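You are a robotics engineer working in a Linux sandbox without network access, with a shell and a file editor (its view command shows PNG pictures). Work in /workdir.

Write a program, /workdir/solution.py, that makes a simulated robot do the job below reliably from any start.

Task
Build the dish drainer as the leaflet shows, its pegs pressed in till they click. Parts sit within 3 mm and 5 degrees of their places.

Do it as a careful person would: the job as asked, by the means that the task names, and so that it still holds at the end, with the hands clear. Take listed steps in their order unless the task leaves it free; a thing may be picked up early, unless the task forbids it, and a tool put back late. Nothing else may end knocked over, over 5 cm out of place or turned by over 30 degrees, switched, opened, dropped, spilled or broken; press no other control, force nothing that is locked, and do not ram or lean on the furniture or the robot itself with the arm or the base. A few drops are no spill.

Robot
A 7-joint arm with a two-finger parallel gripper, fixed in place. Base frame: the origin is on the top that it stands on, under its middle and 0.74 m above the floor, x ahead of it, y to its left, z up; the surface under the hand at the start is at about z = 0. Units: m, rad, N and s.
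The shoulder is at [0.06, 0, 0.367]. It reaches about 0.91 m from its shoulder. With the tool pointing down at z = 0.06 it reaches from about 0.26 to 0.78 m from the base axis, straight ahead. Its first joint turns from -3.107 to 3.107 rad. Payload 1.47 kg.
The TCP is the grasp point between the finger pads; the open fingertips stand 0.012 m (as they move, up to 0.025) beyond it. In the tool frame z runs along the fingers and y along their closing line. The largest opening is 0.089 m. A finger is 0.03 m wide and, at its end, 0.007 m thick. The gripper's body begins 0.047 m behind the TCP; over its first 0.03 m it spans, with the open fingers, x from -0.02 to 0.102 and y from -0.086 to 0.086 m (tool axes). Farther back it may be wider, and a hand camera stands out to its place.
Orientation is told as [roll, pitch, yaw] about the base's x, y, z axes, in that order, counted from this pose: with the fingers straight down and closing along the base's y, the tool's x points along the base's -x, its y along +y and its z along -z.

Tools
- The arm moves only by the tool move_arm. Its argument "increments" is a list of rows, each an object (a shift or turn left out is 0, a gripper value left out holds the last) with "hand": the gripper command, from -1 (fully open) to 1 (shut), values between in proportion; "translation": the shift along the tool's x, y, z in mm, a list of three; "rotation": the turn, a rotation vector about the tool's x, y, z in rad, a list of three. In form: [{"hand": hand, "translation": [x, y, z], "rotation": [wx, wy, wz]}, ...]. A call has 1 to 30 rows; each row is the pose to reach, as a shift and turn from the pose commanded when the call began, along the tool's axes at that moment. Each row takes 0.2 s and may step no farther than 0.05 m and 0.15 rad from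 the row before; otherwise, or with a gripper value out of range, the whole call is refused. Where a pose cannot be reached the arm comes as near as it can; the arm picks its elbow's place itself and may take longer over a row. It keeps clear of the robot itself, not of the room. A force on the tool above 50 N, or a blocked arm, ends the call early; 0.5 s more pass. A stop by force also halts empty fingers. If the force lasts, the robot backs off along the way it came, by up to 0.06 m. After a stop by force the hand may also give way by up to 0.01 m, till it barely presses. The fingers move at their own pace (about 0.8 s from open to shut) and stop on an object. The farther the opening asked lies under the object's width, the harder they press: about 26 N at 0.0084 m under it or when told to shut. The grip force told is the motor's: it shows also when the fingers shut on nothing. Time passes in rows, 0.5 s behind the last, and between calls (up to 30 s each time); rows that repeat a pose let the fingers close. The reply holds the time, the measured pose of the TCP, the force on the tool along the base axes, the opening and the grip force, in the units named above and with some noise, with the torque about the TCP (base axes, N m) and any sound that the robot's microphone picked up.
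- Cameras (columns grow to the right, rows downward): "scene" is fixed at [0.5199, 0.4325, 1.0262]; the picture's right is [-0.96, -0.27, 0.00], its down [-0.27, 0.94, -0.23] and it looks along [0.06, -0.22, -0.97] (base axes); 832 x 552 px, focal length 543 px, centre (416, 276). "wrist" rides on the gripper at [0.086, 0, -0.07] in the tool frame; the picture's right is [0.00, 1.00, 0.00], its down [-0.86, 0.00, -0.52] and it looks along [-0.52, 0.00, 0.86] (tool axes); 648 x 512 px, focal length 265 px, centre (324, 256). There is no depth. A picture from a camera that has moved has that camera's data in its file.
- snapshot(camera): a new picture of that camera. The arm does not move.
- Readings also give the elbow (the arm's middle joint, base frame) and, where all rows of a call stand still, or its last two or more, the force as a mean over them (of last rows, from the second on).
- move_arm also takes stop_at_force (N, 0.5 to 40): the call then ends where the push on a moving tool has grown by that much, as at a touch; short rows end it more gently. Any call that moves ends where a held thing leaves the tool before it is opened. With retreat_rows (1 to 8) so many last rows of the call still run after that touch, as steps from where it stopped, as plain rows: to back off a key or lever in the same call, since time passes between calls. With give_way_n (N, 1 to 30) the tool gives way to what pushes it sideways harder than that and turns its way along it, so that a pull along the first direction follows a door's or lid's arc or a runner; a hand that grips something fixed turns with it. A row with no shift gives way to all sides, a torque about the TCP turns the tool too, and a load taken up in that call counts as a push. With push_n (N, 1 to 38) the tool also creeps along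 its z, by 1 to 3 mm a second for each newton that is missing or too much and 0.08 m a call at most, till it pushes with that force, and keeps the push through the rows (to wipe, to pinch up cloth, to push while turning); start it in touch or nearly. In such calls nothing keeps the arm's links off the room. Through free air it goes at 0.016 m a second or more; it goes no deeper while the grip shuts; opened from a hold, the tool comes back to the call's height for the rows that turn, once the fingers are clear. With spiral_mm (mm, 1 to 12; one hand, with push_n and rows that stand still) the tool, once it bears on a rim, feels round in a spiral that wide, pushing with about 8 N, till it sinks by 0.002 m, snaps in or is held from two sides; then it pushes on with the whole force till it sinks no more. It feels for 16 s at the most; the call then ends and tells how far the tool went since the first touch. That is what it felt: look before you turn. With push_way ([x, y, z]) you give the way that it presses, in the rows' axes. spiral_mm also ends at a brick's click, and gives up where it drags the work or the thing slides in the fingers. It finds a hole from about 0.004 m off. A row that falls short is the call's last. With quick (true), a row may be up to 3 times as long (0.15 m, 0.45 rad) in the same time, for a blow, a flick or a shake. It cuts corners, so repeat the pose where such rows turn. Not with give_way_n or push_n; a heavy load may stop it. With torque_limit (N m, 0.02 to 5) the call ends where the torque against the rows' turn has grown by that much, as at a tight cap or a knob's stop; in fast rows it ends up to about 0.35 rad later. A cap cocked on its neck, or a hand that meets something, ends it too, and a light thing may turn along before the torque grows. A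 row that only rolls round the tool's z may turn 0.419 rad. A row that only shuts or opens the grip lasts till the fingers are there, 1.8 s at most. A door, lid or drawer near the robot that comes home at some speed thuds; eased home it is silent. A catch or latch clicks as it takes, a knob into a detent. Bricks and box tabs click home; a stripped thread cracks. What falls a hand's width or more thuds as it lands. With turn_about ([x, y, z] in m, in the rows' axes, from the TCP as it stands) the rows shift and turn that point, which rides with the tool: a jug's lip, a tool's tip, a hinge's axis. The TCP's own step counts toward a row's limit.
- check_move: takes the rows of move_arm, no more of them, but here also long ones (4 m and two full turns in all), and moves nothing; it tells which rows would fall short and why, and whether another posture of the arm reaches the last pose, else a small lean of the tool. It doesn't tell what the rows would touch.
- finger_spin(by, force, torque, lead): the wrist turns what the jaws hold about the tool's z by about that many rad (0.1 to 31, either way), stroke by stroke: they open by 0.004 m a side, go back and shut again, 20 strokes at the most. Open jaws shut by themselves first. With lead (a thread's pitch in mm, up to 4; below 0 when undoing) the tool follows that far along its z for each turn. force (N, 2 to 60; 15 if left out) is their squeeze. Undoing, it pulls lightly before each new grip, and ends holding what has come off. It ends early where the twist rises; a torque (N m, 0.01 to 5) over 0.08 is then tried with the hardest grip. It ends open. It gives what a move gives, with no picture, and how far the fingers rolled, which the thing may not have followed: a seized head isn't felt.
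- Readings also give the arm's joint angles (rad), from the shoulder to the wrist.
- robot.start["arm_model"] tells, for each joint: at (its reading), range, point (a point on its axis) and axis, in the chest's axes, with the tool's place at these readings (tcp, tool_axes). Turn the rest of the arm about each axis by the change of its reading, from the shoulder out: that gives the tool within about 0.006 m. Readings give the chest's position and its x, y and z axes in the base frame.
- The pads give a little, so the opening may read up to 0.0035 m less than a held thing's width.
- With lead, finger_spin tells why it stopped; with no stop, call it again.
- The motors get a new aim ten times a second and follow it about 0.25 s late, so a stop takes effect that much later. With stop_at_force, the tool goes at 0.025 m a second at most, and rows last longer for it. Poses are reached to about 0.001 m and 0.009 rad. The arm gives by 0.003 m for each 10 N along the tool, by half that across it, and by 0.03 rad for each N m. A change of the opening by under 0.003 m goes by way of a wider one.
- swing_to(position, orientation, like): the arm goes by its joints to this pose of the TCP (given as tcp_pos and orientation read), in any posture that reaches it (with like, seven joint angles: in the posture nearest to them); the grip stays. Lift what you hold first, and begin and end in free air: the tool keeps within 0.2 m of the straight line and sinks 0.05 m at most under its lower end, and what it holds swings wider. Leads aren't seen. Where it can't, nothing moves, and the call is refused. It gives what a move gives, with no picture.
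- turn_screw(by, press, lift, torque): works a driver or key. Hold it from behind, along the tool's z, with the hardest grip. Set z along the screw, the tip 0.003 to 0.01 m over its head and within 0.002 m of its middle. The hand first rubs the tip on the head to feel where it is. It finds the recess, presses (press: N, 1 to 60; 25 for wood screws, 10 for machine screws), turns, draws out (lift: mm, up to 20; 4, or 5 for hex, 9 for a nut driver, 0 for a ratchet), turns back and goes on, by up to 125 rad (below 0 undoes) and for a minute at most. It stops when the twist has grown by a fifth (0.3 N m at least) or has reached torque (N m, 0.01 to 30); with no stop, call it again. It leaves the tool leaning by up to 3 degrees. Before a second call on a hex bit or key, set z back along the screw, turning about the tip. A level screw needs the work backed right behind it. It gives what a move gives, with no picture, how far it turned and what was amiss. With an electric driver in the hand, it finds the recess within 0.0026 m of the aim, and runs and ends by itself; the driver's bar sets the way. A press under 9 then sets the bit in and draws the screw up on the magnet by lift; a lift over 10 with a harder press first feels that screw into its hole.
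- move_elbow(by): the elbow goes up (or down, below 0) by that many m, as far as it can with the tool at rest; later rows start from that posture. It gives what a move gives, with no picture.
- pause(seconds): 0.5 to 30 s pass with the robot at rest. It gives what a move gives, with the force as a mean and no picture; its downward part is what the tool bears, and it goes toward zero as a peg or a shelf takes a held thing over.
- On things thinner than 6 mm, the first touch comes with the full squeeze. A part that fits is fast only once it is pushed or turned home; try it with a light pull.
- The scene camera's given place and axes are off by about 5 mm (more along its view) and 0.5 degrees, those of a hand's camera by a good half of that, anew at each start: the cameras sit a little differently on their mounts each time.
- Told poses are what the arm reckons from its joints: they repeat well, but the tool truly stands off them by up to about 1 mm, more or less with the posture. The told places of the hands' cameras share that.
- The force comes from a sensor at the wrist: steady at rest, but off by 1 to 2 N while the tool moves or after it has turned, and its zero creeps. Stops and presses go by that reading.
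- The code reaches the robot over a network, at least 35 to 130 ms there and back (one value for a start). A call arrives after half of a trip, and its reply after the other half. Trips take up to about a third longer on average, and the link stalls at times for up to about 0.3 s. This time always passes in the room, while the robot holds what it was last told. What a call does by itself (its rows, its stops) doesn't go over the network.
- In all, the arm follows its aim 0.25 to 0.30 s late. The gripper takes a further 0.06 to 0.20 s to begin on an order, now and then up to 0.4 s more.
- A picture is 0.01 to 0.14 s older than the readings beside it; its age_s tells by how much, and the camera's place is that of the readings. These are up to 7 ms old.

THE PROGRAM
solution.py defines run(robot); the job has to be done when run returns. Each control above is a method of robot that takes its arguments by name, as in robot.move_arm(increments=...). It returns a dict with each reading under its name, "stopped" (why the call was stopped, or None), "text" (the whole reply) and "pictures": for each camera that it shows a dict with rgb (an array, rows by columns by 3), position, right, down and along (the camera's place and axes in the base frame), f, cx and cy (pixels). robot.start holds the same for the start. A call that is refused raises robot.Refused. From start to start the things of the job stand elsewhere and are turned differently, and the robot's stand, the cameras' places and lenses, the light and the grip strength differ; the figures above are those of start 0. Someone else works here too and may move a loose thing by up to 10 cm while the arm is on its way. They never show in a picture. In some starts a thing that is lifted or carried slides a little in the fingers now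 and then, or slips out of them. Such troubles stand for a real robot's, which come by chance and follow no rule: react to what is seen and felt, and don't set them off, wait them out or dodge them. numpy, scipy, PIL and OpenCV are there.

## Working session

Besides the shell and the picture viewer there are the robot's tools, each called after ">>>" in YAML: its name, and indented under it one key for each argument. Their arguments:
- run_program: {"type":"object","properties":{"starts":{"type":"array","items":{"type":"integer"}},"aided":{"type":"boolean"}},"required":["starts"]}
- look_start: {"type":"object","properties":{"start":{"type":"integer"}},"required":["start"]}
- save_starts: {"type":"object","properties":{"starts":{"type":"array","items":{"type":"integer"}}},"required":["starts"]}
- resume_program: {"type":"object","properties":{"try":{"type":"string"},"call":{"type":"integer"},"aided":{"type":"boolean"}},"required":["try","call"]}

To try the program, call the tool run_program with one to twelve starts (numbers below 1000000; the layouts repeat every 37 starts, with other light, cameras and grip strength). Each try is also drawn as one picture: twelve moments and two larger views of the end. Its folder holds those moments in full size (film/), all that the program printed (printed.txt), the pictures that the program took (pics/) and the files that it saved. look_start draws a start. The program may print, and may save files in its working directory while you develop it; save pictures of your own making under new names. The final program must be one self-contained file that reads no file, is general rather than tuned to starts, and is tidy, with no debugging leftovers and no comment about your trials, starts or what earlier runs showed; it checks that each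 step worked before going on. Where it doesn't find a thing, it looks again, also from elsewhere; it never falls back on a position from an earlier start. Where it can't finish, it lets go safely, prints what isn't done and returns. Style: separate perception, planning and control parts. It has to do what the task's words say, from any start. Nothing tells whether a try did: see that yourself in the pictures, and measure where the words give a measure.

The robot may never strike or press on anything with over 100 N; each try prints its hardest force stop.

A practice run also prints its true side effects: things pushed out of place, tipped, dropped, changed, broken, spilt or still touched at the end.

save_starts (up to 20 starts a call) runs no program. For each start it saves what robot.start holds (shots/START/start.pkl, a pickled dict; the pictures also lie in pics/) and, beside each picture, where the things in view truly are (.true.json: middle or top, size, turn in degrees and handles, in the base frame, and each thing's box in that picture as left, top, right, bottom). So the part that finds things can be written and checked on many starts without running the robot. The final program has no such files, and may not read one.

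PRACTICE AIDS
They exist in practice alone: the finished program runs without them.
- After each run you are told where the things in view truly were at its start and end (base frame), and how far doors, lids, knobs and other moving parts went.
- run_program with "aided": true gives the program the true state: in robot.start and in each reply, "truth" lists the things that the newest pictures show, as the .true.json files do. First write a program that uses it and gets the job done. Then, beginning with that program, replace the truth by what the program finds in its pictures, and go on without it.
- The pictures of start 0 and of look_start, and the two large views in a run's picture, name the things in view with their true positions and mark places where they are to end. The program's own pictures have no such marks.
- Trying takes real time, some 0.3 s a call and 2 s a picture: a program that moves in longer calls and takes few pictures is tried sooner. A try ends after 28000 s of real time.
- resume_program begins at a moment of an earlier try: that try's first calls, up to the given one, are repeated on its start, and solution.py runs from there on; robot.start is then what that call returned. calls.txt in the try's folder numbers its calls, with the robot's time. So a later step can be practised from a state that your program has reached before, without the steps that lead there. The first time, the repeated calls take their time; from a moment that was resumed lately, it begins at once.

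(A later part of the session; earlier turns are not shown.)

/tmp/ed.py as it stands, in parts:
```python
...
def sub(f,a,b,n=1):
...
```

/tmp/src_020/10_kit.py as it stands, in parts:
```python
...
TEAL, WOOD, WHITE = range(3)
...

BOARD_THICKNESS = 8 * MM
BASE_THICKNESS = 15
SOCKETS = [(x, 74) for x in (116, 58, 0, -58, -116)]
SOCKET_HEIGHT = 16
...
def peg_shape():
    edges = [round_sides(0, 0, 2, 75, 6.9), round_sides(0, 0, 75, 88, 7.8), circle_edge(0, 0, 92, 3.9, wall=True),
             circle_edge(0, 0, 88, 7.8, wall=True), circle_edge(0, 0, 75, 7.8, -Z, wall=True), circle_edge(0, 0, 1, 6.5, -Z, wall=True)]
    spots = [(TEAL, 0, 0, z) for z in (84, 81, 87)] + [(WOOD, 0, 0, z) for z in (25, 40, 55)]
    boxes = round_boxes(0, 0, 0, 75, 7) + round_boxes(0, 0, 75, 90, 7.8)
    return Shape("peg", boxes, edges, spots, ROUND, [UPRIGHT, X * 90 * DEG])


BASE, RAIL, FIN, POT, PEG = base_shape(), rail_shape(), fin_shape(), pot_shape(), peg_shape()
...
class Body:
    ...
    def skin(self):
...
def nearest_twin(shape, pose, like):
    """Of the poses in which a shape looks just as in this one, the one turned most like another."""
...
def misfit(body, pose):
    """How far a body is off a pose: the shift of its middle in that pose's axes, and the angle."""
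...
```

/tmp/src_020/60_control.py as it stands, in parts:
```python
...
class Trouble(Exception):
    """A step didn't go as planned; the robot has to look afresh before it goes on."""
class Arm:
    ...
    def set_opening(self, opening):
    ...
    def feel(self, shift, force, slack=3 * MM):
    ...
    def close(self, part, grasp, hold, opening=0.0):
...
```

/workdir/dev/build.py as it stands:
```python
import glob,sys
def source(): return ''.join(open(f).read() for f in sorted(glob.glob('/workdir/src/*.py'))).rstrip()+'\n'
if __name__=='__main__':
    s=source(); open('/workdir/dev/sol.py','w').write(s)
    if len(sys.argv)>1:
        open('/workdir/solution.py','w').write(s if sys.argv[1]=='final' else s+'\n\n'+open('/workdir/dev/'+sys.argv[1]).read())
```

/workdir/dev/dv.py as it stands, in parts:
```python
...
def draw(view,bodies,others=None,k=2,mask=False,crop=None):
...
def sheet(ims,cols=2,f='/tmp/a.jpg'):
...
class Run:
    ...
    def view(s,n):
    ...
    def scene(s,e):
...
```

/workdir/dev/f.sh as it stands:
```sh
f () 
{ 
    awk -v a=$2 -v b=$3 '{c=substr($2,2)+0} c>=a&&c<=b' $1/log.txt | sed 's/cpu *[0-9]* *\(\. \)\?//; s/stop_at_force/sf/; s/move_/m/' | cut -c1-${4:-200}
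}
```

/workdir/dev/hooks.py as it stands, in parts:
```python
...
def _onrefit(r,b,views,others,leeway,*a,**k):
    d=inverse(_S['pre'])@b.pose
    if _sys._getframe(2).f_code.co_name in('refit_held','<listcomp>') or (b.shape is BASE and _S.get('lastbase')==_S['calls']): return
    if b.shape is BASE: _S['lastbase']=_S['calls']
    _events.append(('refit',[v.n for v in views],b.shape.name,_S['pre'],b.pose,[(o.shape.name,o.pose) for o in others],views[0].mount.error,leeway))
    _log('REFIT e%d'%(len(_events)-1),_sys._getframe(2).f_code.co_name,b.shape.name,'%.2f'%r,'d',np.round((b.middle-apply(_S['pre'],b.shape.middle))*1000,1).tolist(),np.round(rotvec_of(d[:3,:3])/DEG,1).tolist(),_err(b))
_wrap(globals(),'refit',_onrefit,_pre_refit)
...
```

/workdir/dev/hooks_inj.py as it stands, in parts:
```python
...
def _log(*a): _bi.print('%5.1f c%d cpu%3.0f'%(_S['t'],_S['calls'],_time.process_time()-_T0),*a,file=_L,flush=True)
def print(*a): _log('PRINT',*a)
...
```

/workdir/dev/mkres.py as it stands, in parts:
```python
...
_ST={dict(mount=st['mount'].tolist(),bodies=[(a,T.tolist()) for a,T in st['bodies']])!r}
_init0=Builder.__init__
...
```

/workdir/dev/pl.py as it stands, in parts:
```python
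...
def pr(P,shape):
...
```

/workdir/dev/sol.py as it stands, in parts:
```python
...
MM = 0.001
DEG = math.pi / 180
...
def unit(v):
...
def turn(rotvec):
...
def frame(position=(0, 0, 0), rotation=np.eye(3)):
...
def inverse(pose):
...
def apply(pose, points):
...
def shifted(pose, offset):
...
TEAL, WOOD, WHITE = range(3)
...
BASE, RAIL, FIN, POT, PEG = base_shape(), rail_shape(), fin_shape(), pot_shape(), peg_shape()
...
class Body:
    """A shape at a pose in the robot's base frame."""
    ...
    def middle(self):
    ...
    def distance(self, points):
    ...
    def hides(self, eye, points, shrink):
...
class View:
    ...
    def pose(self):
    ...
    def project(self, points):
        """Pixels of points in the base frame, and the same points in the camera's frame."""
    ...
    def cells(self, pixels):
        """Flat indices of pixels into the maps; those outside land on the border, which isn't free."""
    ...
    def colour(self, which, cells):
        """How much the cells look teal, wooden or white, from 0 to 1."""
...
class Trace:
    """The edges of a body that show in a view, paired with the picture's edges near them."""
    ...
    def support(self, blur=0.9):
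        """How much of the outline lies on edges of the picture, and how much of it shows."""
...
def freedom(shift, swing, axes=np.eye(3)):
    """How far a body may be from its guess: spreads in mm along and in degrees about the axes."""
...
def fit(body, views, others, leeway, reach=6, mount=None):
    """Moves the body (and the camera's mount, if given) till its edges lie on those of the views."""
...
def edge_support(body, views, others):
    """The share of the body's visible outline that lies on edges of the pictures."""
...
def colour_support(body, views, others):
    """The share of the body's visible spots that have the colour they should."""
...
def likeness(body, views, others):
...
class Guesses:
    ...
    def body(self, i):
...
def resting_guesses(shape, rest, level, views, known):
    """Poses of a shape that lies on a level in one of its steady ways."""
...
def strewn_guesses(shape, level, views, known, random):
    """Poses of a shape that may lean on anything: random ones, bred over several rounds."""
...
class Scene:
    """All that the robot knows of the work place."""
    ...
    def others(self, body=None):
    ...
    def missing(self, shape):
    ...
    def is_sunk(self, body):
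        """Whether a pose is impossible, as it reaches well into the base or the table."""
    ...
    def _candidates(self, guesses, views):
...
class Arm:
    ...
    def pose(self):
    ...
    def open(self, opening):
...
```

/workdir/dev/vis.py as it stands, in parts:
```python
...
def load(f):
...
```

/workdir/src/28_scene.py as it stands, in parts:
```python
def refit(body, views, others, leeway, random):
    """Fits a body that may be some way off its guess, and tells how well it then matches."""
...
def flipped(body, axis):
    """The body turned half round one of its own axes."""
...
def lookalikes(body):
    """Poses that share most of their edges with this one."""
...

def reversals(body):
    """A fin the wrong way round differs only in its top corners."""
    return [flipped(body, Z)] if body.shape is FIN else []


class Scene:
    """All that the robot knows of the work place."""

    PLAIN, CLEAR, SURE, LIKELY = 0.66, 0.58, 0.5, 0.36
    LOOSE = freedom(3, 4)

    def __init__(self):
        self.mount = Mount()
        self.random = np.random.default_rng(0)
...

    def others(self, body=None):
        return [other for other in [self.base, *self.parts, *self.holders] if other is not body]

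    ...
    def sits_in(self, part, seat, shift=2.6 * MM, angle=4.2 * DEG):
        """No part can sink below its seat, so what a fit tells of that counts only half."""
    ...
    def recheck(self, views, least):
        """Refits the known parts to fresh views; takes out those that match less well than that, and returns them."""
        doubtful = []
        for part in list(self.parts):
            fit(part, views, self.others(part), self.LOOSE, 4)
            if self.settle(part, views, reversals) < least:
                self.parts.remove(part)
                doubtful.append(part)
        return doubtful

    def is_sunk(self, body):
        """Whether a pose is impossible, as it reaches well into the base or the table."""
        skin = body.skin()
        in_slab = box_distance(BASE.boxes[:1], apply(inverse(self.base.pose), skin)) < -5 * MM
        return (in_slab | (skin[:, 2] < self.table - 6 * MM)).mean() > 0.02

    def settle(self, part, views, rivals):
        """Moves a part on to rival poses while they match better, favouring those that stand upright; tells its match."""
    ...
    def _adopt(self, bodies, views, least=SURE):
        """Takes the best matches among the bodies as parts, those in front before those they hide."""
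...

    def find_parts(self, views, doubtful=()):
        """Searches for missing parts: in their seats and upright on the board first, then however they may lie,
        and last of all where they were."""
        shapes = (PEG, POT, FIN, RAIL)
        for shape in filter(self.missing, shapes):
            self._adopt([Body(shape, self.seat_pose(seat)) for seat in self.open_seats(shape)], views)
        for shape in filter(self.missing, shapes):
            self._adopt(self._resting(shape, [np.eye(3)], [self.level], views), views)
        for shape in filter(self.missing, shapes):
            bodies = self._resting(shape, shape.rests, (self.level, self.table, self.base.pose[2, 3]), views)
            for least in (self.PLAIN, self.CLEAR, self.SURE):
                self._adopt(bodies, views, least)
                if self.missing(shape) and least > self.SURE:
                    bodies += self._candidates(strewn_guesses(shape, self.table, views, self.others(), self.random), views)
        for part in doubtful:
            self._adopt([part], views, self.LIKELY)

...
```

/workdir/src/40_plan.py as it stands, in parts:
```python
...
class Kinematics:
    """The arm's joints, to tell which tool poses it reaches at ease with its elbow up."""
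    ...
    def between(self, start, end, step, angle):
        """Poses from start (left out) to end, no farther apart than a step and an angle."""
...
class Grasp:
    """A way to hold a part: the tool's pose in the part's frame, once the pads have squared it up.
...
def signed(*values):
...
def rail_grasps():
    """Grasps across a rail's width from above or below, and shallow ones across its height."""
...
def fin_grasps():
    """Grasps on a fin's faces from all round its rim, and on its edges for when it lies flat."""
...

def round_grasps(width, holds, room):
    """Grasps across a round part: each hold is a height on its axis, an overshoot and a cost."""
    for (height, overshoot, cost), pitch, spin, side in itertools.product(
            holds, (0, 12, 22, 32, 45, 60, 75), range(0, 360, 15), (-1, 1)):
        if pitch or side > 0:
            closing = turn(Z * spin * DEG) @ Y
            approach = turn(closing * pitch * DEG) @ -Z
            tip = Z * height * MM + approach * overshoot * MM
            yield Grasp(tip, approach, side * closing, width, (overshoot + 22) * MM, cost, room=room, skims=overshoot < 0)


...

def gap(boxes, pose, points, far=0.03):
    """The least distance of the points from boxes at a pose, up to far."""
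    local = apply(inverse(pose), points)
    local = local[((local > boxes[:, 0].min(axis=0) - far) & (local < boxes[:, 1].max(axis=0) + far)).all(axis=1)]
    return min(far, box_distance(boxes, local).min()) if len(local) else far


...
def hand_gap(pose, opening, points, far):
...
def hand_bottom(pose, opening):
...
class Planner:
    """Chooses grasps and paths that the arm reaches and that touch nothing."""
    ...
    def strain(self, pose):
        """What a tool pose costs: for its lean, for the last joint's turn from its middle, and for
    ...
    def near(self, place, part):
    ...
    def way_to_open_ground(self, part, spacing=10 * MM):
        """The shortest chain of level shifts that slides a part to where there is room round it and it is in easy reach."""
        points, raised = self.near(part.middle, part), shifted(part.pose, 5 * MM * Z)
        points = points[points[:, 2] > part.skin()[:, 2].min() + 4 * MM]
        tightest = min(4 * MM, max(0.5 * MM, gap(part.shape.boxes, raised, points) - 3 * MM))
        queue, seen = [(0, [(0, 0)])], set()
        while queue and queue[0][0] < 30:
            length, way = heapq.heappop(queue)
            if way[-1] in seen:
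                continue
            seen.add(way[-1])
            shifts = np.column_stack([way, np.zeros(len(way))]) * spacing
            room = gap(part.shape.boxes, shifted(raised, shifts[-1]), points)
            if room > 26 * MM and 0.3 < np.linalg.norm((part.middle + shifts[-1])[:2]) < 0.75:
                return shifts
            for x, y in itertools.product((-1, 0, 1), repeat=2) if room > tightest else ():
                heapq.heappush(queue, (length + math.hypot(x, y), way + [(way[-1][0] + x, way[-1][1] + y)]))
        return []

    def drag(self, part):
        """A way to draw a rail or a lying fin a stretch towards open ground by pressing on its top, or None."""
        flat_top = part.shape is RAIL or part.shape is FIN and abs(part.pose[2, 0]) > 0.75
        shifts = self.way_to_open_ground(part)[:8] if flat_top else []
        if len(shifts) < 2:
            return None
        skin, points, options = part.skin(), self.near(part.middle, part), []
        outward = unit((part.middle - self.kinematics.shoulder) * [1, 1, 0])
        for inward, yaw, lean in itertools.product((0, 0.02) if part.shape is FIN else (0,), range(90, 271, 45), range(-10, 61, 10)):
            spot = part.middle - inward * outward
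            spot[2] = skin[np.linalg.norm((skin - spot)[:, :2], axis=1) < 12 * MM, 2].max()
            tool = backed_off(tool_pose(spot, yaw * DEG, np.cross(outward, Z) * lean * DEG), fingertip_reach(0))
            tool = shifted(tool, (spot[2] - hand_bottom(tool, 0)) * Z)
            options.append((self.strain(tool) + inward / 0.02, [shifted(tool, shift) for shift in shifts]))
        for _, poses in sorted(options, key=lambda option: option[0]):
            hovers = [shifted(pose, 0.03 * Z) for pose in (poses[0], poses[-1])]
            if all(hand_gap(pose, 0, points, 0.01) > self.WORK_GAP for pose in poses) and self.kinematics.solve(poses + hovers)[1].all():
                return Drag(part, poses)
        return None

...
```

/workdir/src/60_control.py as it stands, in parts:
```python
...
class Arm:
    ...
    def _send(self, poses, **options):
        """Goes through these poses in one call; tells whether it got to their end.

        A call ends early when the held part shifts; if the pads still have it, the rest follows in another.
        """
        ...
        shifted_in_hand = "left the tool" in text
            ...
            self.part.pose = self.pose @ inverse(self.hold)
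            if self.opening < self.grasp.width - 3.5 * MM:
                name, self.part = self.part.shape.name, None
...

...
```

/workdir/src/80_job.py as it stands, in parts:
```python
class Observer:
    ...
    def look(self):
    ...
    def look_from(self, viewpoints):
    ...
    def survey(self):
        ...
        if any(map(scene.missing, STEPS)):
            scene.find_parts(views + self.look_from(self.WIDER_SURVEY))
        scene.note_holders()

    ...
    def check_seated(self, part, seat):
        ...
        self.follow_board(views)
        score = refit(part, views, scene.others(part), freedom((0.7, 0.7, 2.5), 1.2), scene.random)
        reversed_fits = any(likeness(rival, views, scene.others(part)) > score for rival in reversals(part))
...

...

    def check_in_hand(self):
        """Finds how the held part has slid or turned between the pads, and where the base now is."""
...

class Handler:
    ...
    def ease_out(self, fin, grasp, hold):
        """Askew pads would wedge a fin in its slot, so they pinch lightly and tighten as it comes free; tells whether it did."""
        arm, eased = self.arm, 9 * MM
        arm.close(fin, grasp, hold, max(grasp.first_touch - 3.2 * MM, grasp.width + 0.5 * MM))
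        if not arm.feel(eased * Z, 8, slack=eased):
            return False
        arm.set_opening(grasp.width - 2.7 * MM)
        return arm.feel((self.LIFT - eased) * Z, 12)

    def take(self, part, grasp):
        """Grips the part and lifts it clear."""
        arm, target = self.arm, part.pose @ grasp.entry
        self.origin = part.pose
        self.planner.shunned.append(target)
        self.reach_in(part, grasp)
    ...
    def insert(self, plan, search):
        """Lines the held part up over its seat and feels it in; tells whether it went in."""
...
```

View /tmp/a.jpg

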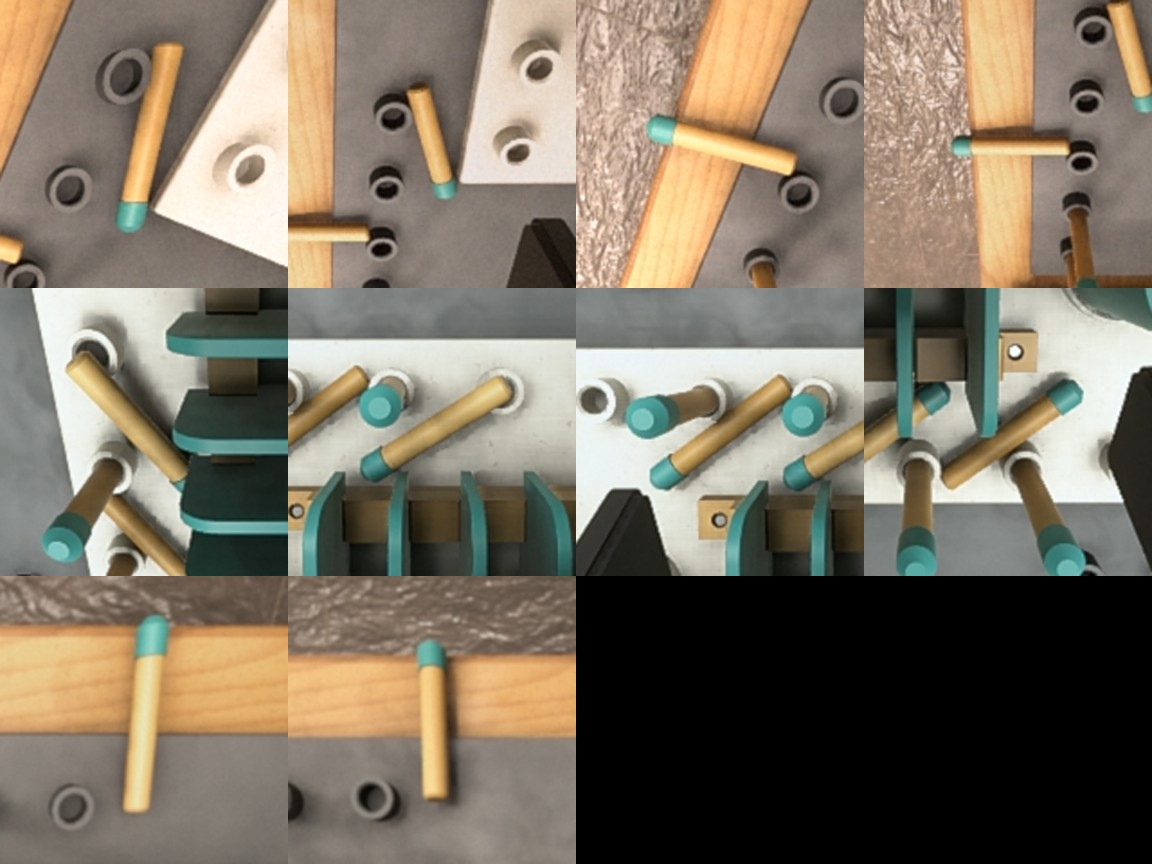

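```bash
cd /workdir/runs; . ../dev/f.sh; f 022_start76 24 43 190 | grep -v " fin 0\.\| peg 0\.\| pot 0\.\|swing"
cd ../dev; cat > t1.py <<'E'
from dv import *
for name,p,yaw,tilt in (('022_start76',(0.324,0.188,0.012),100,98),('022_start79',(0.465,0.226,0.014),85,99)):
    R=Run(name); e=[i for i,ev in enumerate(R.events) if ev[0]=='find' and R.scene(i).missing(PEG)][0]
    sc=R.scene(e); V=[R.view(n) for n in R.events[e][1]]
    best=None
    for yaw in range(60,130,6):
        Rm=turn(Z*yaw*DEG)@turn(Y*tilt*DEG); b=Body(PEG,frame(np.array(p)-Rm@PEG.middle,Rm)); fit(b,V,sc.others(),Scene.LOOSE,5)
        s=likeness(b,V,sc.others())
        if best is None or s>best[0]: best=(s,b)
    s,b=best; print(name,s,edge_support(b,V,sc.others()),colour_support(b,V,sc.others()),b.middle,b.pose[:3,2],sc.is_sunk(b))
    cap=apply(b.pose,PEG.spots[0]); print('cap',cap,[(round(float(v.colour(TEAL,v.cells(v.project(cap)[0]))),2),bool(v.free[v.cells(v.project(cap)[0])]),[o.shape.name for o in sc.others() if o.hides(v.pose[:3,3],cap[None],0)[0]]) for v in V])
    g=resting_guesses(PEG,PEG.rests[1],sc.table,V,sc.others()); print(len(g.places), np.linalg.norm(g.places-cap,axis=1).min() if len(g.places) else None)
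    c=sc._candidates(g,V); print([(round(np.linalg.norm(x.middle-b.middle)*1000),round(likeness(x,V,sc.others()),2)) for x in c])
    g=strewn_guesses(PEG,sc.table,V,sc.others(),sc.random); c=sc._candidates(g,V); print([(round(np.linalg.norm(x.middle-b.middle)*1000),round(likeness(x,V,sc.others()),2)) for x in c])
E
./py t1.py
```

```text
 31.4 c24 CALIB True [530.3, -19.7, 22.5] [0.0, 0.0, -0.1] mount [1.2, 0.4, 5.3] [-0.1, -0.0, 0.2]
 31.4 c24 FOUND e0 {}
 31.4 c24 rail 0.70 [330.0, -20.0, 21.0] err [0.3, 0.4, -0.7] tilt 0.4/0
 31.4 c24 rail 0.57 [495.0, 187.0, 13.0] err [1.0, 0.3, -0.5] tilt 0.3/0
 31.4 c24 PLAN e1 rail [330.0, -20.0, 21.0] hold [17.0, 0.0, 31.0] depth 22 cant 0 open 38 pick (90, [-0.0, 0.0]) place (180, [0.0, 0.0]) 
 62.9 c25 m 1  [0.5546, -0.0188, 0.2071] F [2.0, -0.7, 2.2] w 0.0376 0.0 q3 -0.003 lag [0.7, -0.4, 0.5]
 67.0 c27 m 4  [0.3309, -0.0026, 0.0785] F [1.2, -0.4, 1.1] w 0.0376 0.0 q3 0.014 lag [0.2, -0.1, 0.2]
 67.0 c28 TRUTH elsewhere slotted rail [0.34, 0.009, 0.022] -89.0 0
 67.0 c28 REFIT e2 check_before_taking rail 0.59 d [10.3, -5.5, 0.4] [-0.7, -0.2, 0.7] err [0.6, -34.1, -0.2] tilt 0.4/0
 68.3 c29 m 2  [0.3402, -0.0086, 0.0665] F [1.4, -0.3, 1.4] w 0.0376 0.0 q3 0.012 lag [0.1, -0.3, -0.3]
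 70.1 c30 m 6 {'sf': 8} [0.3405, -0.0087, 0.0398] F [0.1, 0.1, 0.1] w 0.0376 0.0 q3 0.003 lag [0.3, -0.9, 0.7]
 71.4 c31 m 1  [0.3404, -0.0087, 0.0398] F [-0.1, -0.2, 1.1] w 0.022 21.3 q3 0.002 lag [0.2, -0.9, 0.7]
 73.2 c32 m 6 {'sf': 12} [0.3404, -0.008, 0.0673] F [0.4, -0.2, -0.9] w 0.022 20.8 q3 0.003 lag [0.2, -0.2, 0.2]
 78.3 c33 m 20  [0.5542, -0.0908, 0.0917] F [0.7, -0.1, -0.3] w 0.022 21.4 q3 0.192 lag [0.4, -0.1, 0.2]
 78.3 c34 HELD e3 rail 0.52 d [0.7, 0.4, -0.6] err [34.4, -0.5, -0.9] tilt 0.2/0
 78.3 c34 REFIT e4 refitted base 0.59 d [-0.0, -0.3, -0.1] [0.0, 0.0, 0.0] err [0.3, 0.0, -1.7] tilt 0.0/0
 79.7 c35 m 1  [0.553, -0.0917, 0.0916] F [0.2, -0.2, -0.6] w 0.022 20.7 q3 0.192 lag [-0.1, -0.4, -0.2]
 82.1 c36 m 8 {'sf': 8} [0.5536, -0.0918, 0.0603] F [-0.4, 0.1, 1.3] w 0.022 20.9 q3 0.166 stopped in row 8: FORCE lag [0.5, -0.5, 0.0]
 83.2 c37 m 2 {'sf': 13} [0.5549, -0.092, 0.0603] F [-2.6, 0.7, 11.4] w 0.022 20.8 q3 0.164 lag [1.8, -0.7, 6.2]
 83.2 c37 INSERT True rail [1.9, -0.8, 5.3] 
 84.0 c38 m 1  [0.5544, -0.0919, 0.0606] F [-0.1, 0.0, -0.5] w 0.022 20.9 q3 0.164 lag [-0.5, 0.1, -0.2]
 85.2 c39 m 1  [0.5549, -0.0919, 0.0609] F [-0.1, -0.2, 0.1] w 0.0344 0.0 q3 0.164 lag [0.0, 0.1, 0.1]
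 86.4 c40 m 3  [0.5544, -0.092, 0.1009] F [0.1, -0.1, 0.0] w 0.0344 0.1 q3 0.192 lag [-0.3, 0.0, 0.1]
 87.4 c41 m 1  [0.5552, -0.0924, 0.1156] F [-0.3, 0.2, -0.1] w 0.0344 0.0 q3 0.201 lag [0.5, -0.4, -0.2]
 88.5 c43 TRUTH elsewhere slotted rail [0.539, -0.092, 0.044] 0.0 4
 88.5 c43 REFIT e5 refitted base 0.57 d [-0.0, 0.2, -0.0] [0.0, 0.0, 0.0] err [0.2, 0.3, -1.7] tilt 0.0/0
 88.5 c43 REFIT e6 check_seated rail 0.43 d [2.9, -1.4, 4.6] [0.3, -3.6, -0.9] err [34.0, -0.1, -3.0] tilt 3.6/4
 88.5 c43 PRINT Looking again: the rail doesn't look seated.
022_start76 0.44638799352374725 0.652464382712685 0.6841568756103515 [0.3247 0.1871 0.0114] [-0.1059  0.9879 -0.1135] False
cap [0.3206 0.2256 0.0069] [(0.0, False, []), (0.0, False, []), (0.0, False, []), (1.0, True, []), (1.0, True, []), (1.0, True, []), (1.0, True, []), (1.0, False, [])]
1584 0.0024388859523949468
[(5, np.float64(0.43)), (118, np.float64(0.13)), (8, np.float64(0.33)), (5, np.float64(0.31)), (52, np.float64(0.22)), (42, np.float64(0.16))]
[(96, np.float64(0.42)), (144, np.float64(0.49)), (119, np.float64(0.17)), (352, np.float64(0.35)), (118, np.float64(0.17)), (120, np.float64(0.2))]
022_start79 0.3917512139044647 0.5878543004264403 0.6664086893985146 [0.4646 0.2251 0.0133] [-0.0484  0.9903 -0.1306] False
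cap [0.4627 0.2637 0.0082] [(0.0, False, []), (0.0, True, []), (0.0, False, []), (1.0, True, []), (1.0, True, []), (1.0, True, []), (1.0, True, []), (1.0, True, [])]
2880 0.004862256799508741
[(3, np.float64(0.24)), (60, np.float64(0.19)), (53, np.float64(0.2)), (3, np.float64(0.22)), (4, np.float64(0.22)), (51, np.float64(0.16))]
[(273, np.float64(0.49)), (217, np.float64(0.4)), (268, np.float64(0.45)), (274, np.float64(0.27)), (163, np.float64(0.35)), (216, np.float64(0.21))]
```

```bash
cd /workdir/dev; cat > t1.py <<'E'
from dv import *
ims=[]
for name,p,yaw,tilt in (('022_start76',(0.324,0.188,0.012),96,98),('022_start79',(0.465,0.226,0.014),93,99)):
    R=Run(name); e=[i for i,ev in enumerate(R.events) if ev[0]=='find' and R.scene(i).missing(PEG)][0]
    sc=R.scene(e); V=[R.view(n) for n in R.events[e][1]]
    Rm=turn(Z*yaw*DEG)@turn(Y*tilt*DEG); b=Body(PEG,frame(np.array(p)-Rm@PEG.middle,Rm)); fit(b,V,sc.others(),Scene.LOOSE,5)
    for v in V:
        c=v.cells(v.project(apply(b.pose,PEG.spots))[0])
        if v.free[c].any():
            print(name,np.round(v.colour(PEG.colours,c),1),v.free[c].astype(int),np.round(Trace(b,v,sc.others(),3).support(),1),v.raw.reshape(-1,3)[c[4]])
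            px=np.clip(v.project(b.middle)[0],60,v.size-60).astype(int); ims.append(draw(v,[b],sc.others(),k=2,crop=(px[0]-60,px[1]-60,px[0]+60,px[1]+60)))
sheet(ims,6)
E
./py t1.py
```

```text
022_start76 [1.  0.  1.  0.3 0.6 0.2] [1 1 1 1 1 1] [18.2 27.4] [244 218 152]
022_start76 [1.  0.  1.  0.9 0.7 0.7] [1 1 1 1 1 1] [28.3 44.9] [246 215 149]
022_start76 [1. 1. 1. 0. 0. 0.] [1 1 1 1 1 1] [35.2 58. ] [235 221 177]
022_start76 [1. 1. 1. 1. 1. 1.] [1 1 1 1 1 1] [43.8 57.6] [231 170  98]
022_start79 [0. 0. 0. 1. 1. 0.] [0 0 0 1 0 0] [2.5 7. ] [203 166 108]
022_start79 [0. 0. 1. 1. 1. 1.] [1 1 1 1 1 1] [25.5 43.3] [207 159  91]
022_start79 [1.  0.1 1.  0.3 0.4 0.3] [1 1 1 1 1 1] [18.9 29.4] [248 231 164]
022_start79 [1.  0.5 1.  0.  0.  0. ] [1 1 1 1 1 1] [34.6 58.2] [243 230 168]
022_start79 [1. 1. 1. 0. 0. 0.] [1 1 1 1 1 1] [38.8 54.1] [237 228 182]
022_start79 [1. 1. 1. 1. 1. 1.] [1 1 1 1 1 1] [30.3 50.5] [239 194 124]
022_start79 [1. 0. 1. 1. 1. 1.] [1 1 1 1 1 1] [21.1 43.7] [253 212 135]
```

View /tmp/a.jpg

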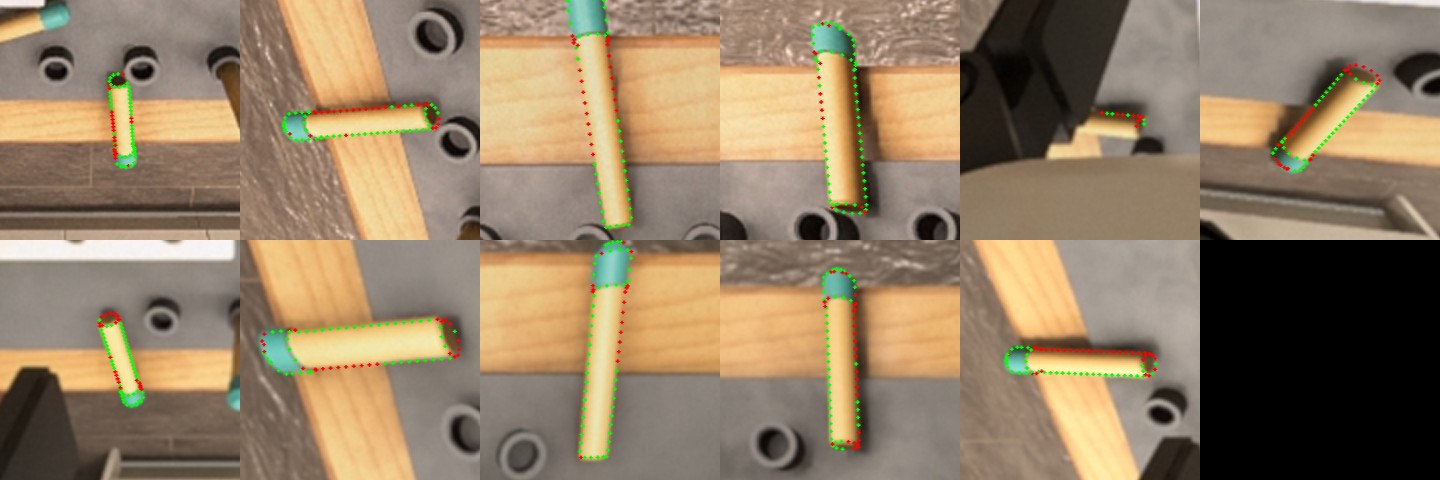

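```bash
cat > /tmp/e1.py <<'E'
import sys; sys.path.insert(0,'/tmp')
from ed import *
sub('10_kit.py','[(TEAL, 0, 0, z) for z in (84, 81, 87)] + [(WOOD, 0, 0, z) for z in (25, 40, 55)]','[(TEAL, 0, 0, z) for z in (84, 86, 88)] + [(WOOD, 0, 0, z) for z in (25, 52)]')
between('40_plan.py','def round_grasps','def gap(','''def round_grasps(width, holds, room, pitches=(0, 12, 22, 32, 45, 60, 75)):
    """Grasps across a round part: each hold is a height on its axis, an overshoot and a cost."""
    for (height, overshoot, cost), pitch, spin, side in itertools.product(holds, pitches, range(0, 360, 15), (-1, 1)):
        if pitch or side > 0:
            closing = turn(Z * spin * DEG) @ Y
            approach = turn(closing * pitch * DEG) @ -Z
            tip = Z * height * MM + approach * overshoot * MM
            yield Grasp(tip, approach, side * closing, width, (overshoot + 22) * MM, cost, room=room, skims=overshoot < 6)


def peg_grasps():
    """Grasps on a peg's cap, and across its shaft to get it out of a tight spot where it lies."""
    yield from round_grasps(15.6 * MM, [(82, 22, 0), (82, 12, 0.7)], 8 * MM)
    for hold, pitches in (((72, 2.5, 1.4), (60, 75)), ((69, -2, 2), (45, 60)), ((68, -7, 2.5), (45,))):
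        yield from round_grasps(15.6 * MM, [hold], 7 * MM, pitches)
    yield from round_grasps(14 * MM, [(height, 4.5, 3) for height in (8, 20, 32, 44, 56)], 3.5 * MM, (90,))
    yield from round_grasps(15.6 * MM, [(height, 4.5, 3) for height in (70, 84, 96)], 3.5 * MM, (90,))


GRASPS = {RAIL: list(rail_grasps()), FIN: list(fin_grasps()), PEG: list(peg_grasps()),
          POT: list(round_grasps(58 * MM, [(74, 22, 0), (82, 18, 0.4), (58, 18, 0.6), (58, 10, 1.2)], 12 * MM))}


''')
between('28_scene.py','def reversals','class Scene','''def near_misses(body):
    """Poses that differ from this one only at the ends: a fin the wrong way round, a rail off by a slot."""
    return [flipped(body, Z)] if body.shape is FIN else lookalikes(body)[:2] if body.shape is RAIL else []


''')
sub('28_scene.py','self.settle(part, views, reversals)','self.settle(part, views, near_misses)')
sub('28_scene.py','''    def is_sunk(''','''    def confirm(self, part, views, leeway):
        """Refits a part to close views; tells whether it shows about where it is thought to be."""
        known, before = self.others(part), part.pose
        score = refit(part, views, known, leeway, self.random)
        part.pose = nearest_twin(part.shape, part.pose, before)
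        if np.linalg.norm(misfit(part, before)[0]) > 5 * MM:
            return False
        return score > max([self.LIKELY] + [likeness(rival, views, known) - 0.03 for rival in near_misses(part)])

    def is_sunk(''')
sub('28_scene.py','def find_parts(self, views, doubtful=()):','def find_parts(self, views, doubtful=(), least=SURE):')
sub('28_scene.py','''            for least in (self.PLAIN, self.CLEAR, self.SURE):
                self._adopt(bodies, views, least)
                if self.missing(shape) and least > self.SURE:
''','''            for bar in (self.PLAIN, self.CLEAR, least):
                self._adopt(bodies, views, bar)
                if self.missing(shape) and bar > least:
''')
sub('80_job.py','scene.find_parts(views + self.look_from(self.WIDER_SURVEY))','scene.find_parts(views + self.look_from(self.WIDER_SURVEY), least=Scene.LIKELY)')
between('80_job.py','        score = refit(part, views, scene.others(part), freedom((0.7','    def check_in_hand','''        if not scene.confirm(part, views, freedom((0.7, 0.7, 2.5), 1.2)) or not scene.sits_in(part, seat):
            raise Trouble(f"the {part.shape.name} doesn't look seated")

    def check_before_taking(self, part):
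        if not self.scene.confirm(part, [self.look()], freedom((2, 2, 0.7), (0.7, 0.7, 1.5))):
            raise Trouble(f"the {part.shape.name} is not where it was")

''')
between('80_job.py','        """Askew pads would wedge','    def take(','''        """Askew pads would wedge a fin in its slot, so they pinch lightly and tighten as it comes free; tells whether it did.

        The fin swings out as the pads square it up. The hand draws back by as much, which keeps it over the comb.
        """
        arm, eased = self.arm, 9 * MM
        swing = ((arm.pose @ inverse(hold))[:3, 3] - fin.pose[:3, 3]) * [1, 1, 0]
        arm.close(fin, grasp, hold, max(grasp.first_touch - 3.2 * MM, grasp.width + 0.5 * MM))
        if not arm.feel(eased * Z, 8, slack=eased):
            return False
        arm.set_opening(grasp.width - 2.7 * MM)
        return arm.feel((self.LIFT - eased) * Z - 1.2 * swing, 12)

''')
sub('60_control.py','if self.opening < self.grasp.width - 3.5 * MM:','if self.opening < self.grasp.width - min(3.5 * MM, self.grasp.width / 3):')
E
python3 /tmp/e1.py; cd /workdir/dev; sed -i "s/_sys._getframe(2).f_code.co_name,b.shape.name/_sys._getframe(3).f_code.co_name,b.shape.name/" hooks.py; cat pl.py; cat > t1.py <<'E'
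from pl import *
for name in ('022_start76','022_start78','022_start79'):
    R=Run(name); K=Kinematics(R.start); n=0
    for e,ev in enumerate(R.events):
        if ev[0]!='find': continue
        sc=R.scene(e); odd=[p for p in sc.parts if p.shape is PEG and p.pose[2,2]<0.9]
        if not odd and not sc.missing(PEG): continue
        if sc.missing(PEG):
            if len(ev[1])<10: continue
            V=[R.view(i) for i in ev[1]]; k=len(sc.parts); sc.find_parts(V,least=Scene.LIKELY); print('found',[(p.middle,round(likeness(p,V,sc.others(p)),2)) for p in sc.parts[k:]])
        n+=1
        if n>2: break
        for p in [p for p in sc.parts if p.shape is PEG and p.pose[2,2]<0.9]:
            P=Planner(K,sc); keep=sc.loose_parts; sc.loose_parts=lambda s,p=p:[p] if s is PEG else []
            print(name,e,p.middle,end=' '); pr(P,PEG); sc.loose_parts=keep
E
timeout 570 ./py t1.py
```

```text
from dv import *
def lastplan(R): return max(e for e,ev in enumerate(R.events) if ev[0]=='plan')
def pr(P,shape):
    t=time.time()
    try: r=P.next_plan(shape)
    except Trouble as x: print('  ',x); return
    if isinstance(r,Drag): print('   DRAG',show(r.poses[0]),r.poses[-1][:3,3]-r.poses[0][:3,3],len(P.way_to_open_ground(r.part)),'%.1fs'%(time.time()-t))
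    else: g=r.grasp; print('   PLAN',np.round(r.part.middle,3),'hold',np.round(g.hold[:3,3]*1000),'depth',g.depth,'cant',round(g.cant/DEG),'lean',np.round(P.kinematics.yaw_and_lean(r.part.pose@g.entry)[1]/DEG),r.seat in SEATS,'%.1fs'%(time.time()-t))
    return r
if __name__=='__main__':
    print(len(GRASPS[FIN]))
    for d,es in (('015_start4',[None]),('015_start13',[None,29]),('015_start5',[None,61,17,37]),('015_start0',[41]),('015_start1',[41]),('015_start9',[35,45])):
        R=Run(d)
        for e in es:
            e=e or lastplan(R); print(d,e); pr(Planner(Kinematics(R.start),R.scene(e)),FIN)
    for d in ('014_start8','014_start6','014_start22','015_start12'):
        R=Run(d); print(d)
        for e,ev in enumerate(R.events):
            if ev[0]=='plan':
                sc=R.scene(e)
                if not sc.open_seats(RAIL) and sc.open_seats(FIN): pr(Planner(Kinematics(R.start),sc),FIN)
022_start76 60 [0.4085 0.1036 0.0154]    no loose peg can be taken
found [(array([0.3246, 0.1872, 0.0113]), np.float64(0.56))]
022_start76 71 [0.4083 0.1037 0.0152]    no loose peg can be taken
022_start76 71 [0.3246 0.1872 0.0113]    PLAN [0.325 0.187 0.011] hold [-23.   0.  82.] depth 0.02 cant 0 lean [-36.  -4.   0.] True 0.2s
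found [(array([0.3246, 0.1872, 0.0114]), np.float64(0.55))]
022_start78 52 [0.5525 0.0843 0.0393]    PLAN [0.553 0.084 0.039] hold [-20.  -5.  20.] depth 0.0265 cant 0 lean [ -6. -18.   0.] False 2.4s
022_start78 62 [0.4799 0.0855 0.0312]    no loose peg can be taken
022_start78 62 [0.5525 0.0847 0.0391]    PLAN [0.552 0.085 0.039] hold [-20.  -5.  20.] depth 0.0265 cant 0 lean [ -6. -18.   0.] False 2.2s
found [(array([0.4647, 0.2255, 0.0134]), np.float64(0.48))]
022_start79 53 [0.4647 0.2255 0.0134]    PLAN [0.465 0.226 0.013] hold [-23.   0.  82.] depth 0.02 cant 0 lean [-38.  -2.   0.] True 0.3s
found [(array([0.4646, 0.2256, 0.0133]), np.float64(0.49))]
022_start79 70 [0.4646 0.2256 0.0133]    PLAN [0.465 0.226 0.013] hold [-23.   0.  82.] depth 0.02 cant 0 lean [-38.  -2.   0.] True 0.3s
found [(array([0.4644, 0.2257, 0.013 ]), np.float64(0.5))]
```

```bash
cd /workdir; grep -n "near_misses\|def confirm\|def peg_grasps\|1.2 \* swing" src/*; grep -n "reversals" src/* dev/hooks.py
```

```text
src/28_scene.py:67:def near_misses(body):
src/28_scene.py:169:            if self.settle(part, views, near_misses) < least:
src/28_scene.py:174:    def confirm(self, part, views, leeway):
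src/28_scene.py:181:        return score > max([self.LIKELY] + [likeness(rival, views, known) - 0.03 for rival in near_misses(part)])
src/40_plan.py:164:def peg_grasps():
src/80_job.py:146:        return arm.feel((self.LIFT - eased) * Z - 1.2 * swing, 12)
```

```bash
cat > /tmp/e1.py <<'E'
import sys; sys.path.insert(0,'/tmp')
from ed import *
sub('40_plan.py','''            if room > 26 * MM and 0.3 < np.linalg.norm((part.middle + shifts[-1])[:2]) < 0.75:
                return shifts
            for x, y in itertools.product((-1, 0, 1), repeat=2) if room > tightest else ():
''','''            place = part.middle + shifts[-1]
            if room > 26 * MM and 0.3 < np.linalg.norm(place[:2]) < 0.75 and self.scene.over_board(place):
                return shifts
            for x, y in itertools.product((-1, 0, 1), repeat=2) if room > tightest else ():
''')
sub('28_scene.py','''    def others(self''','''    def over_board(self, place):
        return BOARD_SPAN[0] < apply(inverse(self.base.pose), place)[1] < BOARD_SPAN[1]

    def others(self''')
sub('10_kit.py','BOARD_THICKNESS = 8 * MM\n','BOARD_THICKNESS = 8 * MM\nBOARD_SPAN = (-115 * MM, 165 * MM)\n')
sub('40_plan.py','''        """A way to draw a rail or a lying fin a stretch towards open ground by pressing on its top, or None."""
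        flat_top = part.shape is RAIL or part.shape is FIN and abs(part.pose[2, 0]) > 0.75
        shifts = self.way_to_open_ground(part)[:8] if flat_top else []
''','''        """A way to draw a rail, or a lying fin or peg, a stretch towards open ground by pressing on its top, or None."""
        lies = {RAIL: True, FIN: abs(part.pose[2, 0]) > 0.75, POT: False, PEG: abs(part.pose[2, 2]) < 0.3}[part.shape]
        shifts = self.way_to_open_ground(part)[:4 if part.shape is PEG else 8] if lies else []
''')
E
python3 /tmp/e1.py; cd /workdir/dev; grep -h "work board" -A12 ../shots/0/pics/*scene*.true.json | tr -d ' \n' | cut -c1-300; echo; cat > t1.py <<'E'
from pl import *
for name,e in (('022_start76',60),('022_start78',62),('022_start78',52)):
    R=Run(name); K=Kinematics(R.start); sc=R.scene(e)
    for p in [p for p in sc.parts if p.shape is PEG and p.pose[2,2]<0.9]:
        P=Planner(K,sc); keep=sc.loose_parts; sc.loose_parts=lambda s,p=p:[p] if s is PEG else []
        print(name,e,p.middle,p.pose[:3,2],end=' '); pr(P,PEG); sc.loose_parts=keep
        print(np.round(np.array(P.way_to_open_ground(p))*1000).tolist())
        pts=P.near(p.middle,p); best=[]
        for g in GRASPS[PEG]:
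            T=p.pose@g.entry
            if -T[2,2]>0.2 and hand_bottom(T,g.opening)>p.skin()[:,2].min(): best.append((round(hand_gap(T,g.opening,pts,0.012)*1000,1),np.round(g.hold[:3,3]*1000).tolist()))
        print(sorted(best)[-4:])
E
timeout 570 ./py t1.py
```

```text
{"time_s":0.0,"things":[{"name":"slottedrail","centre":[0.33,0.13,0.022],"size":[0.208,0.022,0.028],"yaw":-90.0,"tilt":0,"foot_top_z":[0.008,0.036],"box":[536,224,571,331]},{"name":"slottedrail","centre":[0.272,0.13,0.022],"size":[0.208,0.022,0.028],"yaw":-90.0,"tilt":0,"foot_top_z":[0.008,0.036],"b

022_start76 60 [0.4085 0.1036 0.0154] [-0.9405 -0.3391  0.0235]    no loose peg can be taken
[]
[(np.float64(-3.5), [-20.0, 0.0, 20.0]), (np.float64(-3.5), [-20.0, 0.0, 20.0]), (np.float64(-3.5), [-20.0, 0.0, 32.0]), (np.float64(-3.5), [-20.0, 0.0, 32.0])]
022_start78 62 [0.4799 0.0855 0.0312] [-0.8222 -0.569  -0.0144]    no loose peg can be taken
[]
[(np.float64(-5.5), [-20.0, 0.0, 20.0]), (np.float64(-5.5), [-20.0, 0.0, 20.0]), (np.float64(-5.4), [-20.0, 0.0, 8.0]), (np.float64(-5.4), [-20.0, 0.0, 8.0])]
022_start78 62 [0.5525 0.0847 0.0391] [-0.813  -0.5448 -0.2054]    PLAN [0.552 0.085 0.039] hold [-20.  -5.  20.] depth 0.0265 cant 0 lean [ -6. -18.   0.] False 2.6s
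[]
[(np.float64(2.8), [-20.0, -5.0, 8.0]), (np.float64(2.8), [-20.0, -5.0, 8.0]), (np.float64(2.8), [-20.0, -5.0, 20.0]), (np.float64(2.8), [-20.0, -5.0, 20.0])]
022_start78 52 [0.5525 0.0843 0.0393] [-0.8125 -0.5451 -0.2066]    PLAN [0.553 0.084 0.039] hold [-20.  -5.  20.] depth 0.0265 cant 0 lean [ -6. -18.   0.] False 2.8s
[]
[(np.float64(3.0), [-20.0, -5.0, 8.0]), (np.float64(3.0), [-20.0, -5.0, 8.0]), (np.float64(3.0), [-20.0, -5.0, 20.0]), (np.float64(3.0), [-20.0, -5.0, 20.0])]
```

```bash
cat > /tmp/e1.py <<'E'
import sys; sys.path.insert(0,'/tmp')
from ed import *
between('40_plan.py','    def drag(self, part):','        if len(shifts) < 2:','''    def way_along_axis(self, peg):
        """A lying peg would roll if drawn sideways, so it goes lengthwise, whichever way less stands round it."""
        points, level = self.near(peg.middle, peg), unit(peg.pose[:3, 2] * [1, 1, 0])
        points = points[points[:, 2] > peg.middle[2] - 3 * MM]
        ways = [np.outer(np.arange(5) * 10 * MM * sign, level) for sign in (-1, 1)]
        ways = [way for way in ways if self.scene.over_board(peg.middle + way[-1])]
        return min(ways, key=lambda way: (Body(PEG, shifted(peg.pose, way[-1])).distance(points) < 8 * MM).sum(), default=[])

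    def drag(self, part):
        """A way to draw a rail, or a lying fin or peg, a stretch towards open ground by pressing on its top, or None."""
        shifts = []
        if part.shape is RAIL or part.shape is FIN and abs(part.pose[2, 0]) > 0.75:
            shifts = self.way_to_open_ground(part)[:8]
        elif part.shape is PEG and abs(part.pose[2, 2]) < 0.3:
            shifts = self.way_along_axis(part)
''')
sub('40_plan.py','''        for inward, yaw, lean in itertools.product((0, 0.02) if part.shape is FIN else (0,), range(90, 271, 45), range(-10, 61, 10)):
            spot = part.middle - inward * outward
''','''        offsets = {RAIL: [], FIN: [-0.02 * outward], PEG: [step * part.pose[:3, 2] for step in signed(0.015, 0.03)]}[part.shape]
        for offset, yaw, lean in itertools.product([0 * Z] + offsets, range(90, 271, 30), range(-10, 61, 10)):
            spot = part.middle + offset
''')
sub('40_plan.py','self.strain(tool) + inward / 0.02,','self.strain(tool) + np.linalg.norm(offset) / 0.02,')
E
python3 /tmp/e1.py; cd /workdir/dev; sed -i '/way_to_open_ground/,$d' t1.py; timeout 570 ./py t1.py; cat mkres.py
```

```text
022_start76 60 [0.4085 0.1036 0.0154] [-0.9405 -0.3391  0.0235]    DRAG [440.74 114.92  48.53] [176.54  -0.   -14.81] [-0.0376 -0.0136  0.    ] 0 0.7s
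022_start78 62 [0.4799 0.0855 0.0312] [-0.8222 -0.569  -0.0144]    DRAG [475.77  84.68  64.81] [152.62  88.11  14.62] [-0.0329 -0.0228  0.    ] 0 1.4s
022_start78 62 [0.5525 0.0847 0.0391] [-0.813  -0.5448 -0.2054]    PLAN [0.552 0.085 0.039] hold [-20.  -5.  20.] depth 0.0265 cant 0 lean [ -6. -18.   0.] False 2.5s
022_start78 52 [0.5525 0.0843 0.0393] [-0.8125 -0.5451 -0.2066]    PLAN [0.553 0.084 0.039] hold [-20.  -5.  20.] depth 0.0265 cant 0 lean [ -6. -18.   0.] False 2.8s
"""mkres.py RUN CALL N : dev build that restores the scene as last known before CALL and stops after N plans"""
import sys,pickle,re,subprocess
run,call,n=sys.argv[1],int(sys.argv[2]),int(sys.argv[3])
ev=pickle.load(open(f'/workdir/runs/{run}/dump.pkl','rb'))[1]
e=[int(m.group(2)) for l in open(f'/workdir/runs/{run}/log.txt') for m in [re.search(r' c(\d+) .*(?:PLAN|FOUND) e(\d+)',l)] if m and int(m.group(1))<=call][-1]
st=ev[e][2] if ev[e][0]=='find' else ev[e][1]
src=open('/workdir/dev/hooks.py').read()+f'''
_ST={dict(mount=st['mount'].tolist(),bodies=[(a,T.tolist()) for a,T in st['bodies']])!r}
_init0=Builder.__init__
def _init(self,robot):
    _init0(self,robot); sc=self.scene; sc.mount.error=np.array(_ST['mount']); SH={{s.name:s for s in (BASE,RAIL,FIN,POT,PEG,COMB,PEG_HOLDER)}}
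    for a,T in _ST['bodies']:
        b=Body(SH[a],np.array(T))
        if a=='base': sc.base=b
        else: (sc.parts if b.shape in STEPS else sc.holders).append(b)
    self.observer.calibrated=True
Builder.__init__=_init
class _Stop(BaseException): pass
_so=Builder.seat_one; _cnt=[0]
def _seat_one(self,shape):
    _cnt[0]+=1
    if _cnt[0]>{n}: raise _Stop()
    _so(self,shape); _log('SEATED')
    if _cnt[0]>={n}: raise _Stop()
Builder.seat_one=_seat_one
_run2=run
def run(robot):
    try: _run2(robot)
    except _Stop: pass
'''
open('/workdir/dev/hooks_res.py','w').write(src); subprocess.run(['/workdir/dev/py','build.py','hooks_res.py'],cwd='/workdir/dev')
```

```bash
cd /workdir/dev; python3 - <<'E'
s=open('mkres.py').read()
a=s.index('run,call,n='); b=s.index("src=open")
s=s[:a]+'''ALL=[]
for k in range(1,len(sys.argv),3):
    run,call,n=sys.argv[k],int(sys.argv[k+1]),int(sys.argv[k+2])
    ev=pickle.load(open(f'/workdir/runs/{run}/dump.pkl','rb'))[1]; L=open(f'/workdir/runs/{run}/log.txt').read().split('\\n')
    e=[int(m.group(2)) for l in L for m in [re.search(r' c(\\d+) .*(?:PLAN|FOUND) e(\\d+)',l)] if m and int(m.group(1))<=call][-1]
    t=[float(m.group(1)) for l in L for m in [re.match(r' *([\\d.]+) c(\\d+) ',l)] if m and int(m.group(2))<=call][-1]
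    st=ev[e][2] if ev[e][0]=='find' else ev[e][1]
    ALL.append(dict(t=t,n=n,mount=st['mount'].tolist(),bodies=[(a,T.tolist()) for a,T in st['bodies']]))
'''+s[b:]
s=s.replace("_ST={dict(mount=st['mount'].tolist(),bodies=[(a,T.tolist()) for a,T in st['bodies']])!r}","_ALL={ALL!r}; _ST={{}}")
s=s.replace("    _init0(self,robot); sc=","    _ST.update(min(_ALL,key=lambda s:abs(s['t']-robot.start['t']))); _log('RESUME',_ST['t'],robot.start['t'])\n    _init0(self,robot); sc=")
s=s.replace("_cnt[0]>{n}","_cnt[0]>_ST['n']").replace("_cnt[0]>={n}","_cnt[0]>=_ST['n']")
open('mkres.py','w').write(s)
E
grep -n "FOUND" ../runs/022_start78/log.txt | head -3 | cut -c1-60; ./py mkres.py 022_start77 163 1 022_start76 244 3 022_start78 199 2 022_start79 217 1; grep -n "^163\|^ *163\|^ *164 " ../runs/022_start77/calls.txt | cut -c1-120
```

```text
17: 31.1 c24 cpu 21 FOUND e0 {}
235:308.1 c200 cpu 59 FOUND e52 {}
302:403.8 c253 cpu 92 FOUND e62 {}
163:163 255.5 s swing_to
164:164 255.5 s snapshot
```

>>> resume_program:
  try: "022_start77"
  call: 163
  aided: true

```text
start 77: the program ran to its end; ended at 313 s after 41 calls; force stops 0; side effects: none; picture: runs/023_start77/film.png
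truly, at the start (base frame, m): slotted rail middle [0.33, 0.03, 0.022], turned -90.0 degrees; slotted rail middle [0.272, 0.03, 0.022], turned -90.0 degrees; plate fin middle [0.87, 0.045, 0.048], turned -180.0 degrees; plate fin middle [0.836, 0.045, 0.048], turned -180.0 degrees; plate fin middle [0.802, 0.045, 0.048], turned -180.0 degrees; plate fin middle [0.768, 0.045, 0.048], turned -180.0 degrees; plate fin middle [0.734, 0.045, 0.048], turned -180.0 degrees; cutlery pot middle [0.198, 0.005, 0.056], turned -180.0 degrees; cup peg middle [0.43, 0.182, 0.054], turned -180.0 degrees; cup peg middle [0.372, 0.182, 0.054], turned -180.0 degrees; cup peg middle [0.314, 0.182, 0.054], turned -180.0 degrees; cup peg middle [0.256, 0.182, 0.054], turned -180.0 degrees; cup peg middle [0.198, 0.182, 0.054], turned -180.0 degrees; dish drainer leaflet middle [0.542, -0.231, 0.133], turned 172.0 degrees; drainer base middle [0.53, 0.03, 0.024], turned -180.0 degrees; grey work board middle [0.53, 0.065, 0.016], turned -180.0 degrees
truly, at the end (base frame, m): slotted rail middle [0.57, -0.042, 0.037], turned 0.0 degrees; slotted rail middle [0.571, 0.038, 0.037], turned 0.0 degrees; plate fin middle [0.638, -0.001, 0.066], turned 179.0 degrees; plate fin middle [0.604, -0.001, 0.066], turned 180.0 degrees; plate fin middle [0.57, -0.001, 0.066], turned 180.0 degrees; plate fin middle [0.536, -0.001, 0.066], turned 180.0 degrees; plate fin middle [0.502, -0.001, 0.066], turned 180.0 degrees; cutlery pot middle [0.198, 0.005, 0.056], turned -180.0 degrees; cup peg middle [0.43, 0.182, 0.054], turned -180.0 degrees; cup peg middle [0.372, 0.182, 0.054], turned -180.0 degrees; cup peg middle [0.314, 0.182, 0.054], turned -180.0 degrees; cup peg middle [0.256, 0.182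, 0.054], turned -180.0 degrees; cup peg middle [0.198, 0.182, 0.054], turned -180.0 degrees; drainer base middle [0.53, 0.03, 0.024], turned -180.0 degrees; grey work board middle [0.53, 0.065, 0.016], turned -180.0 degrees; dish drainer leaflet middle [0.542, -0.231, 0.133], turned 172.0 degrees
```

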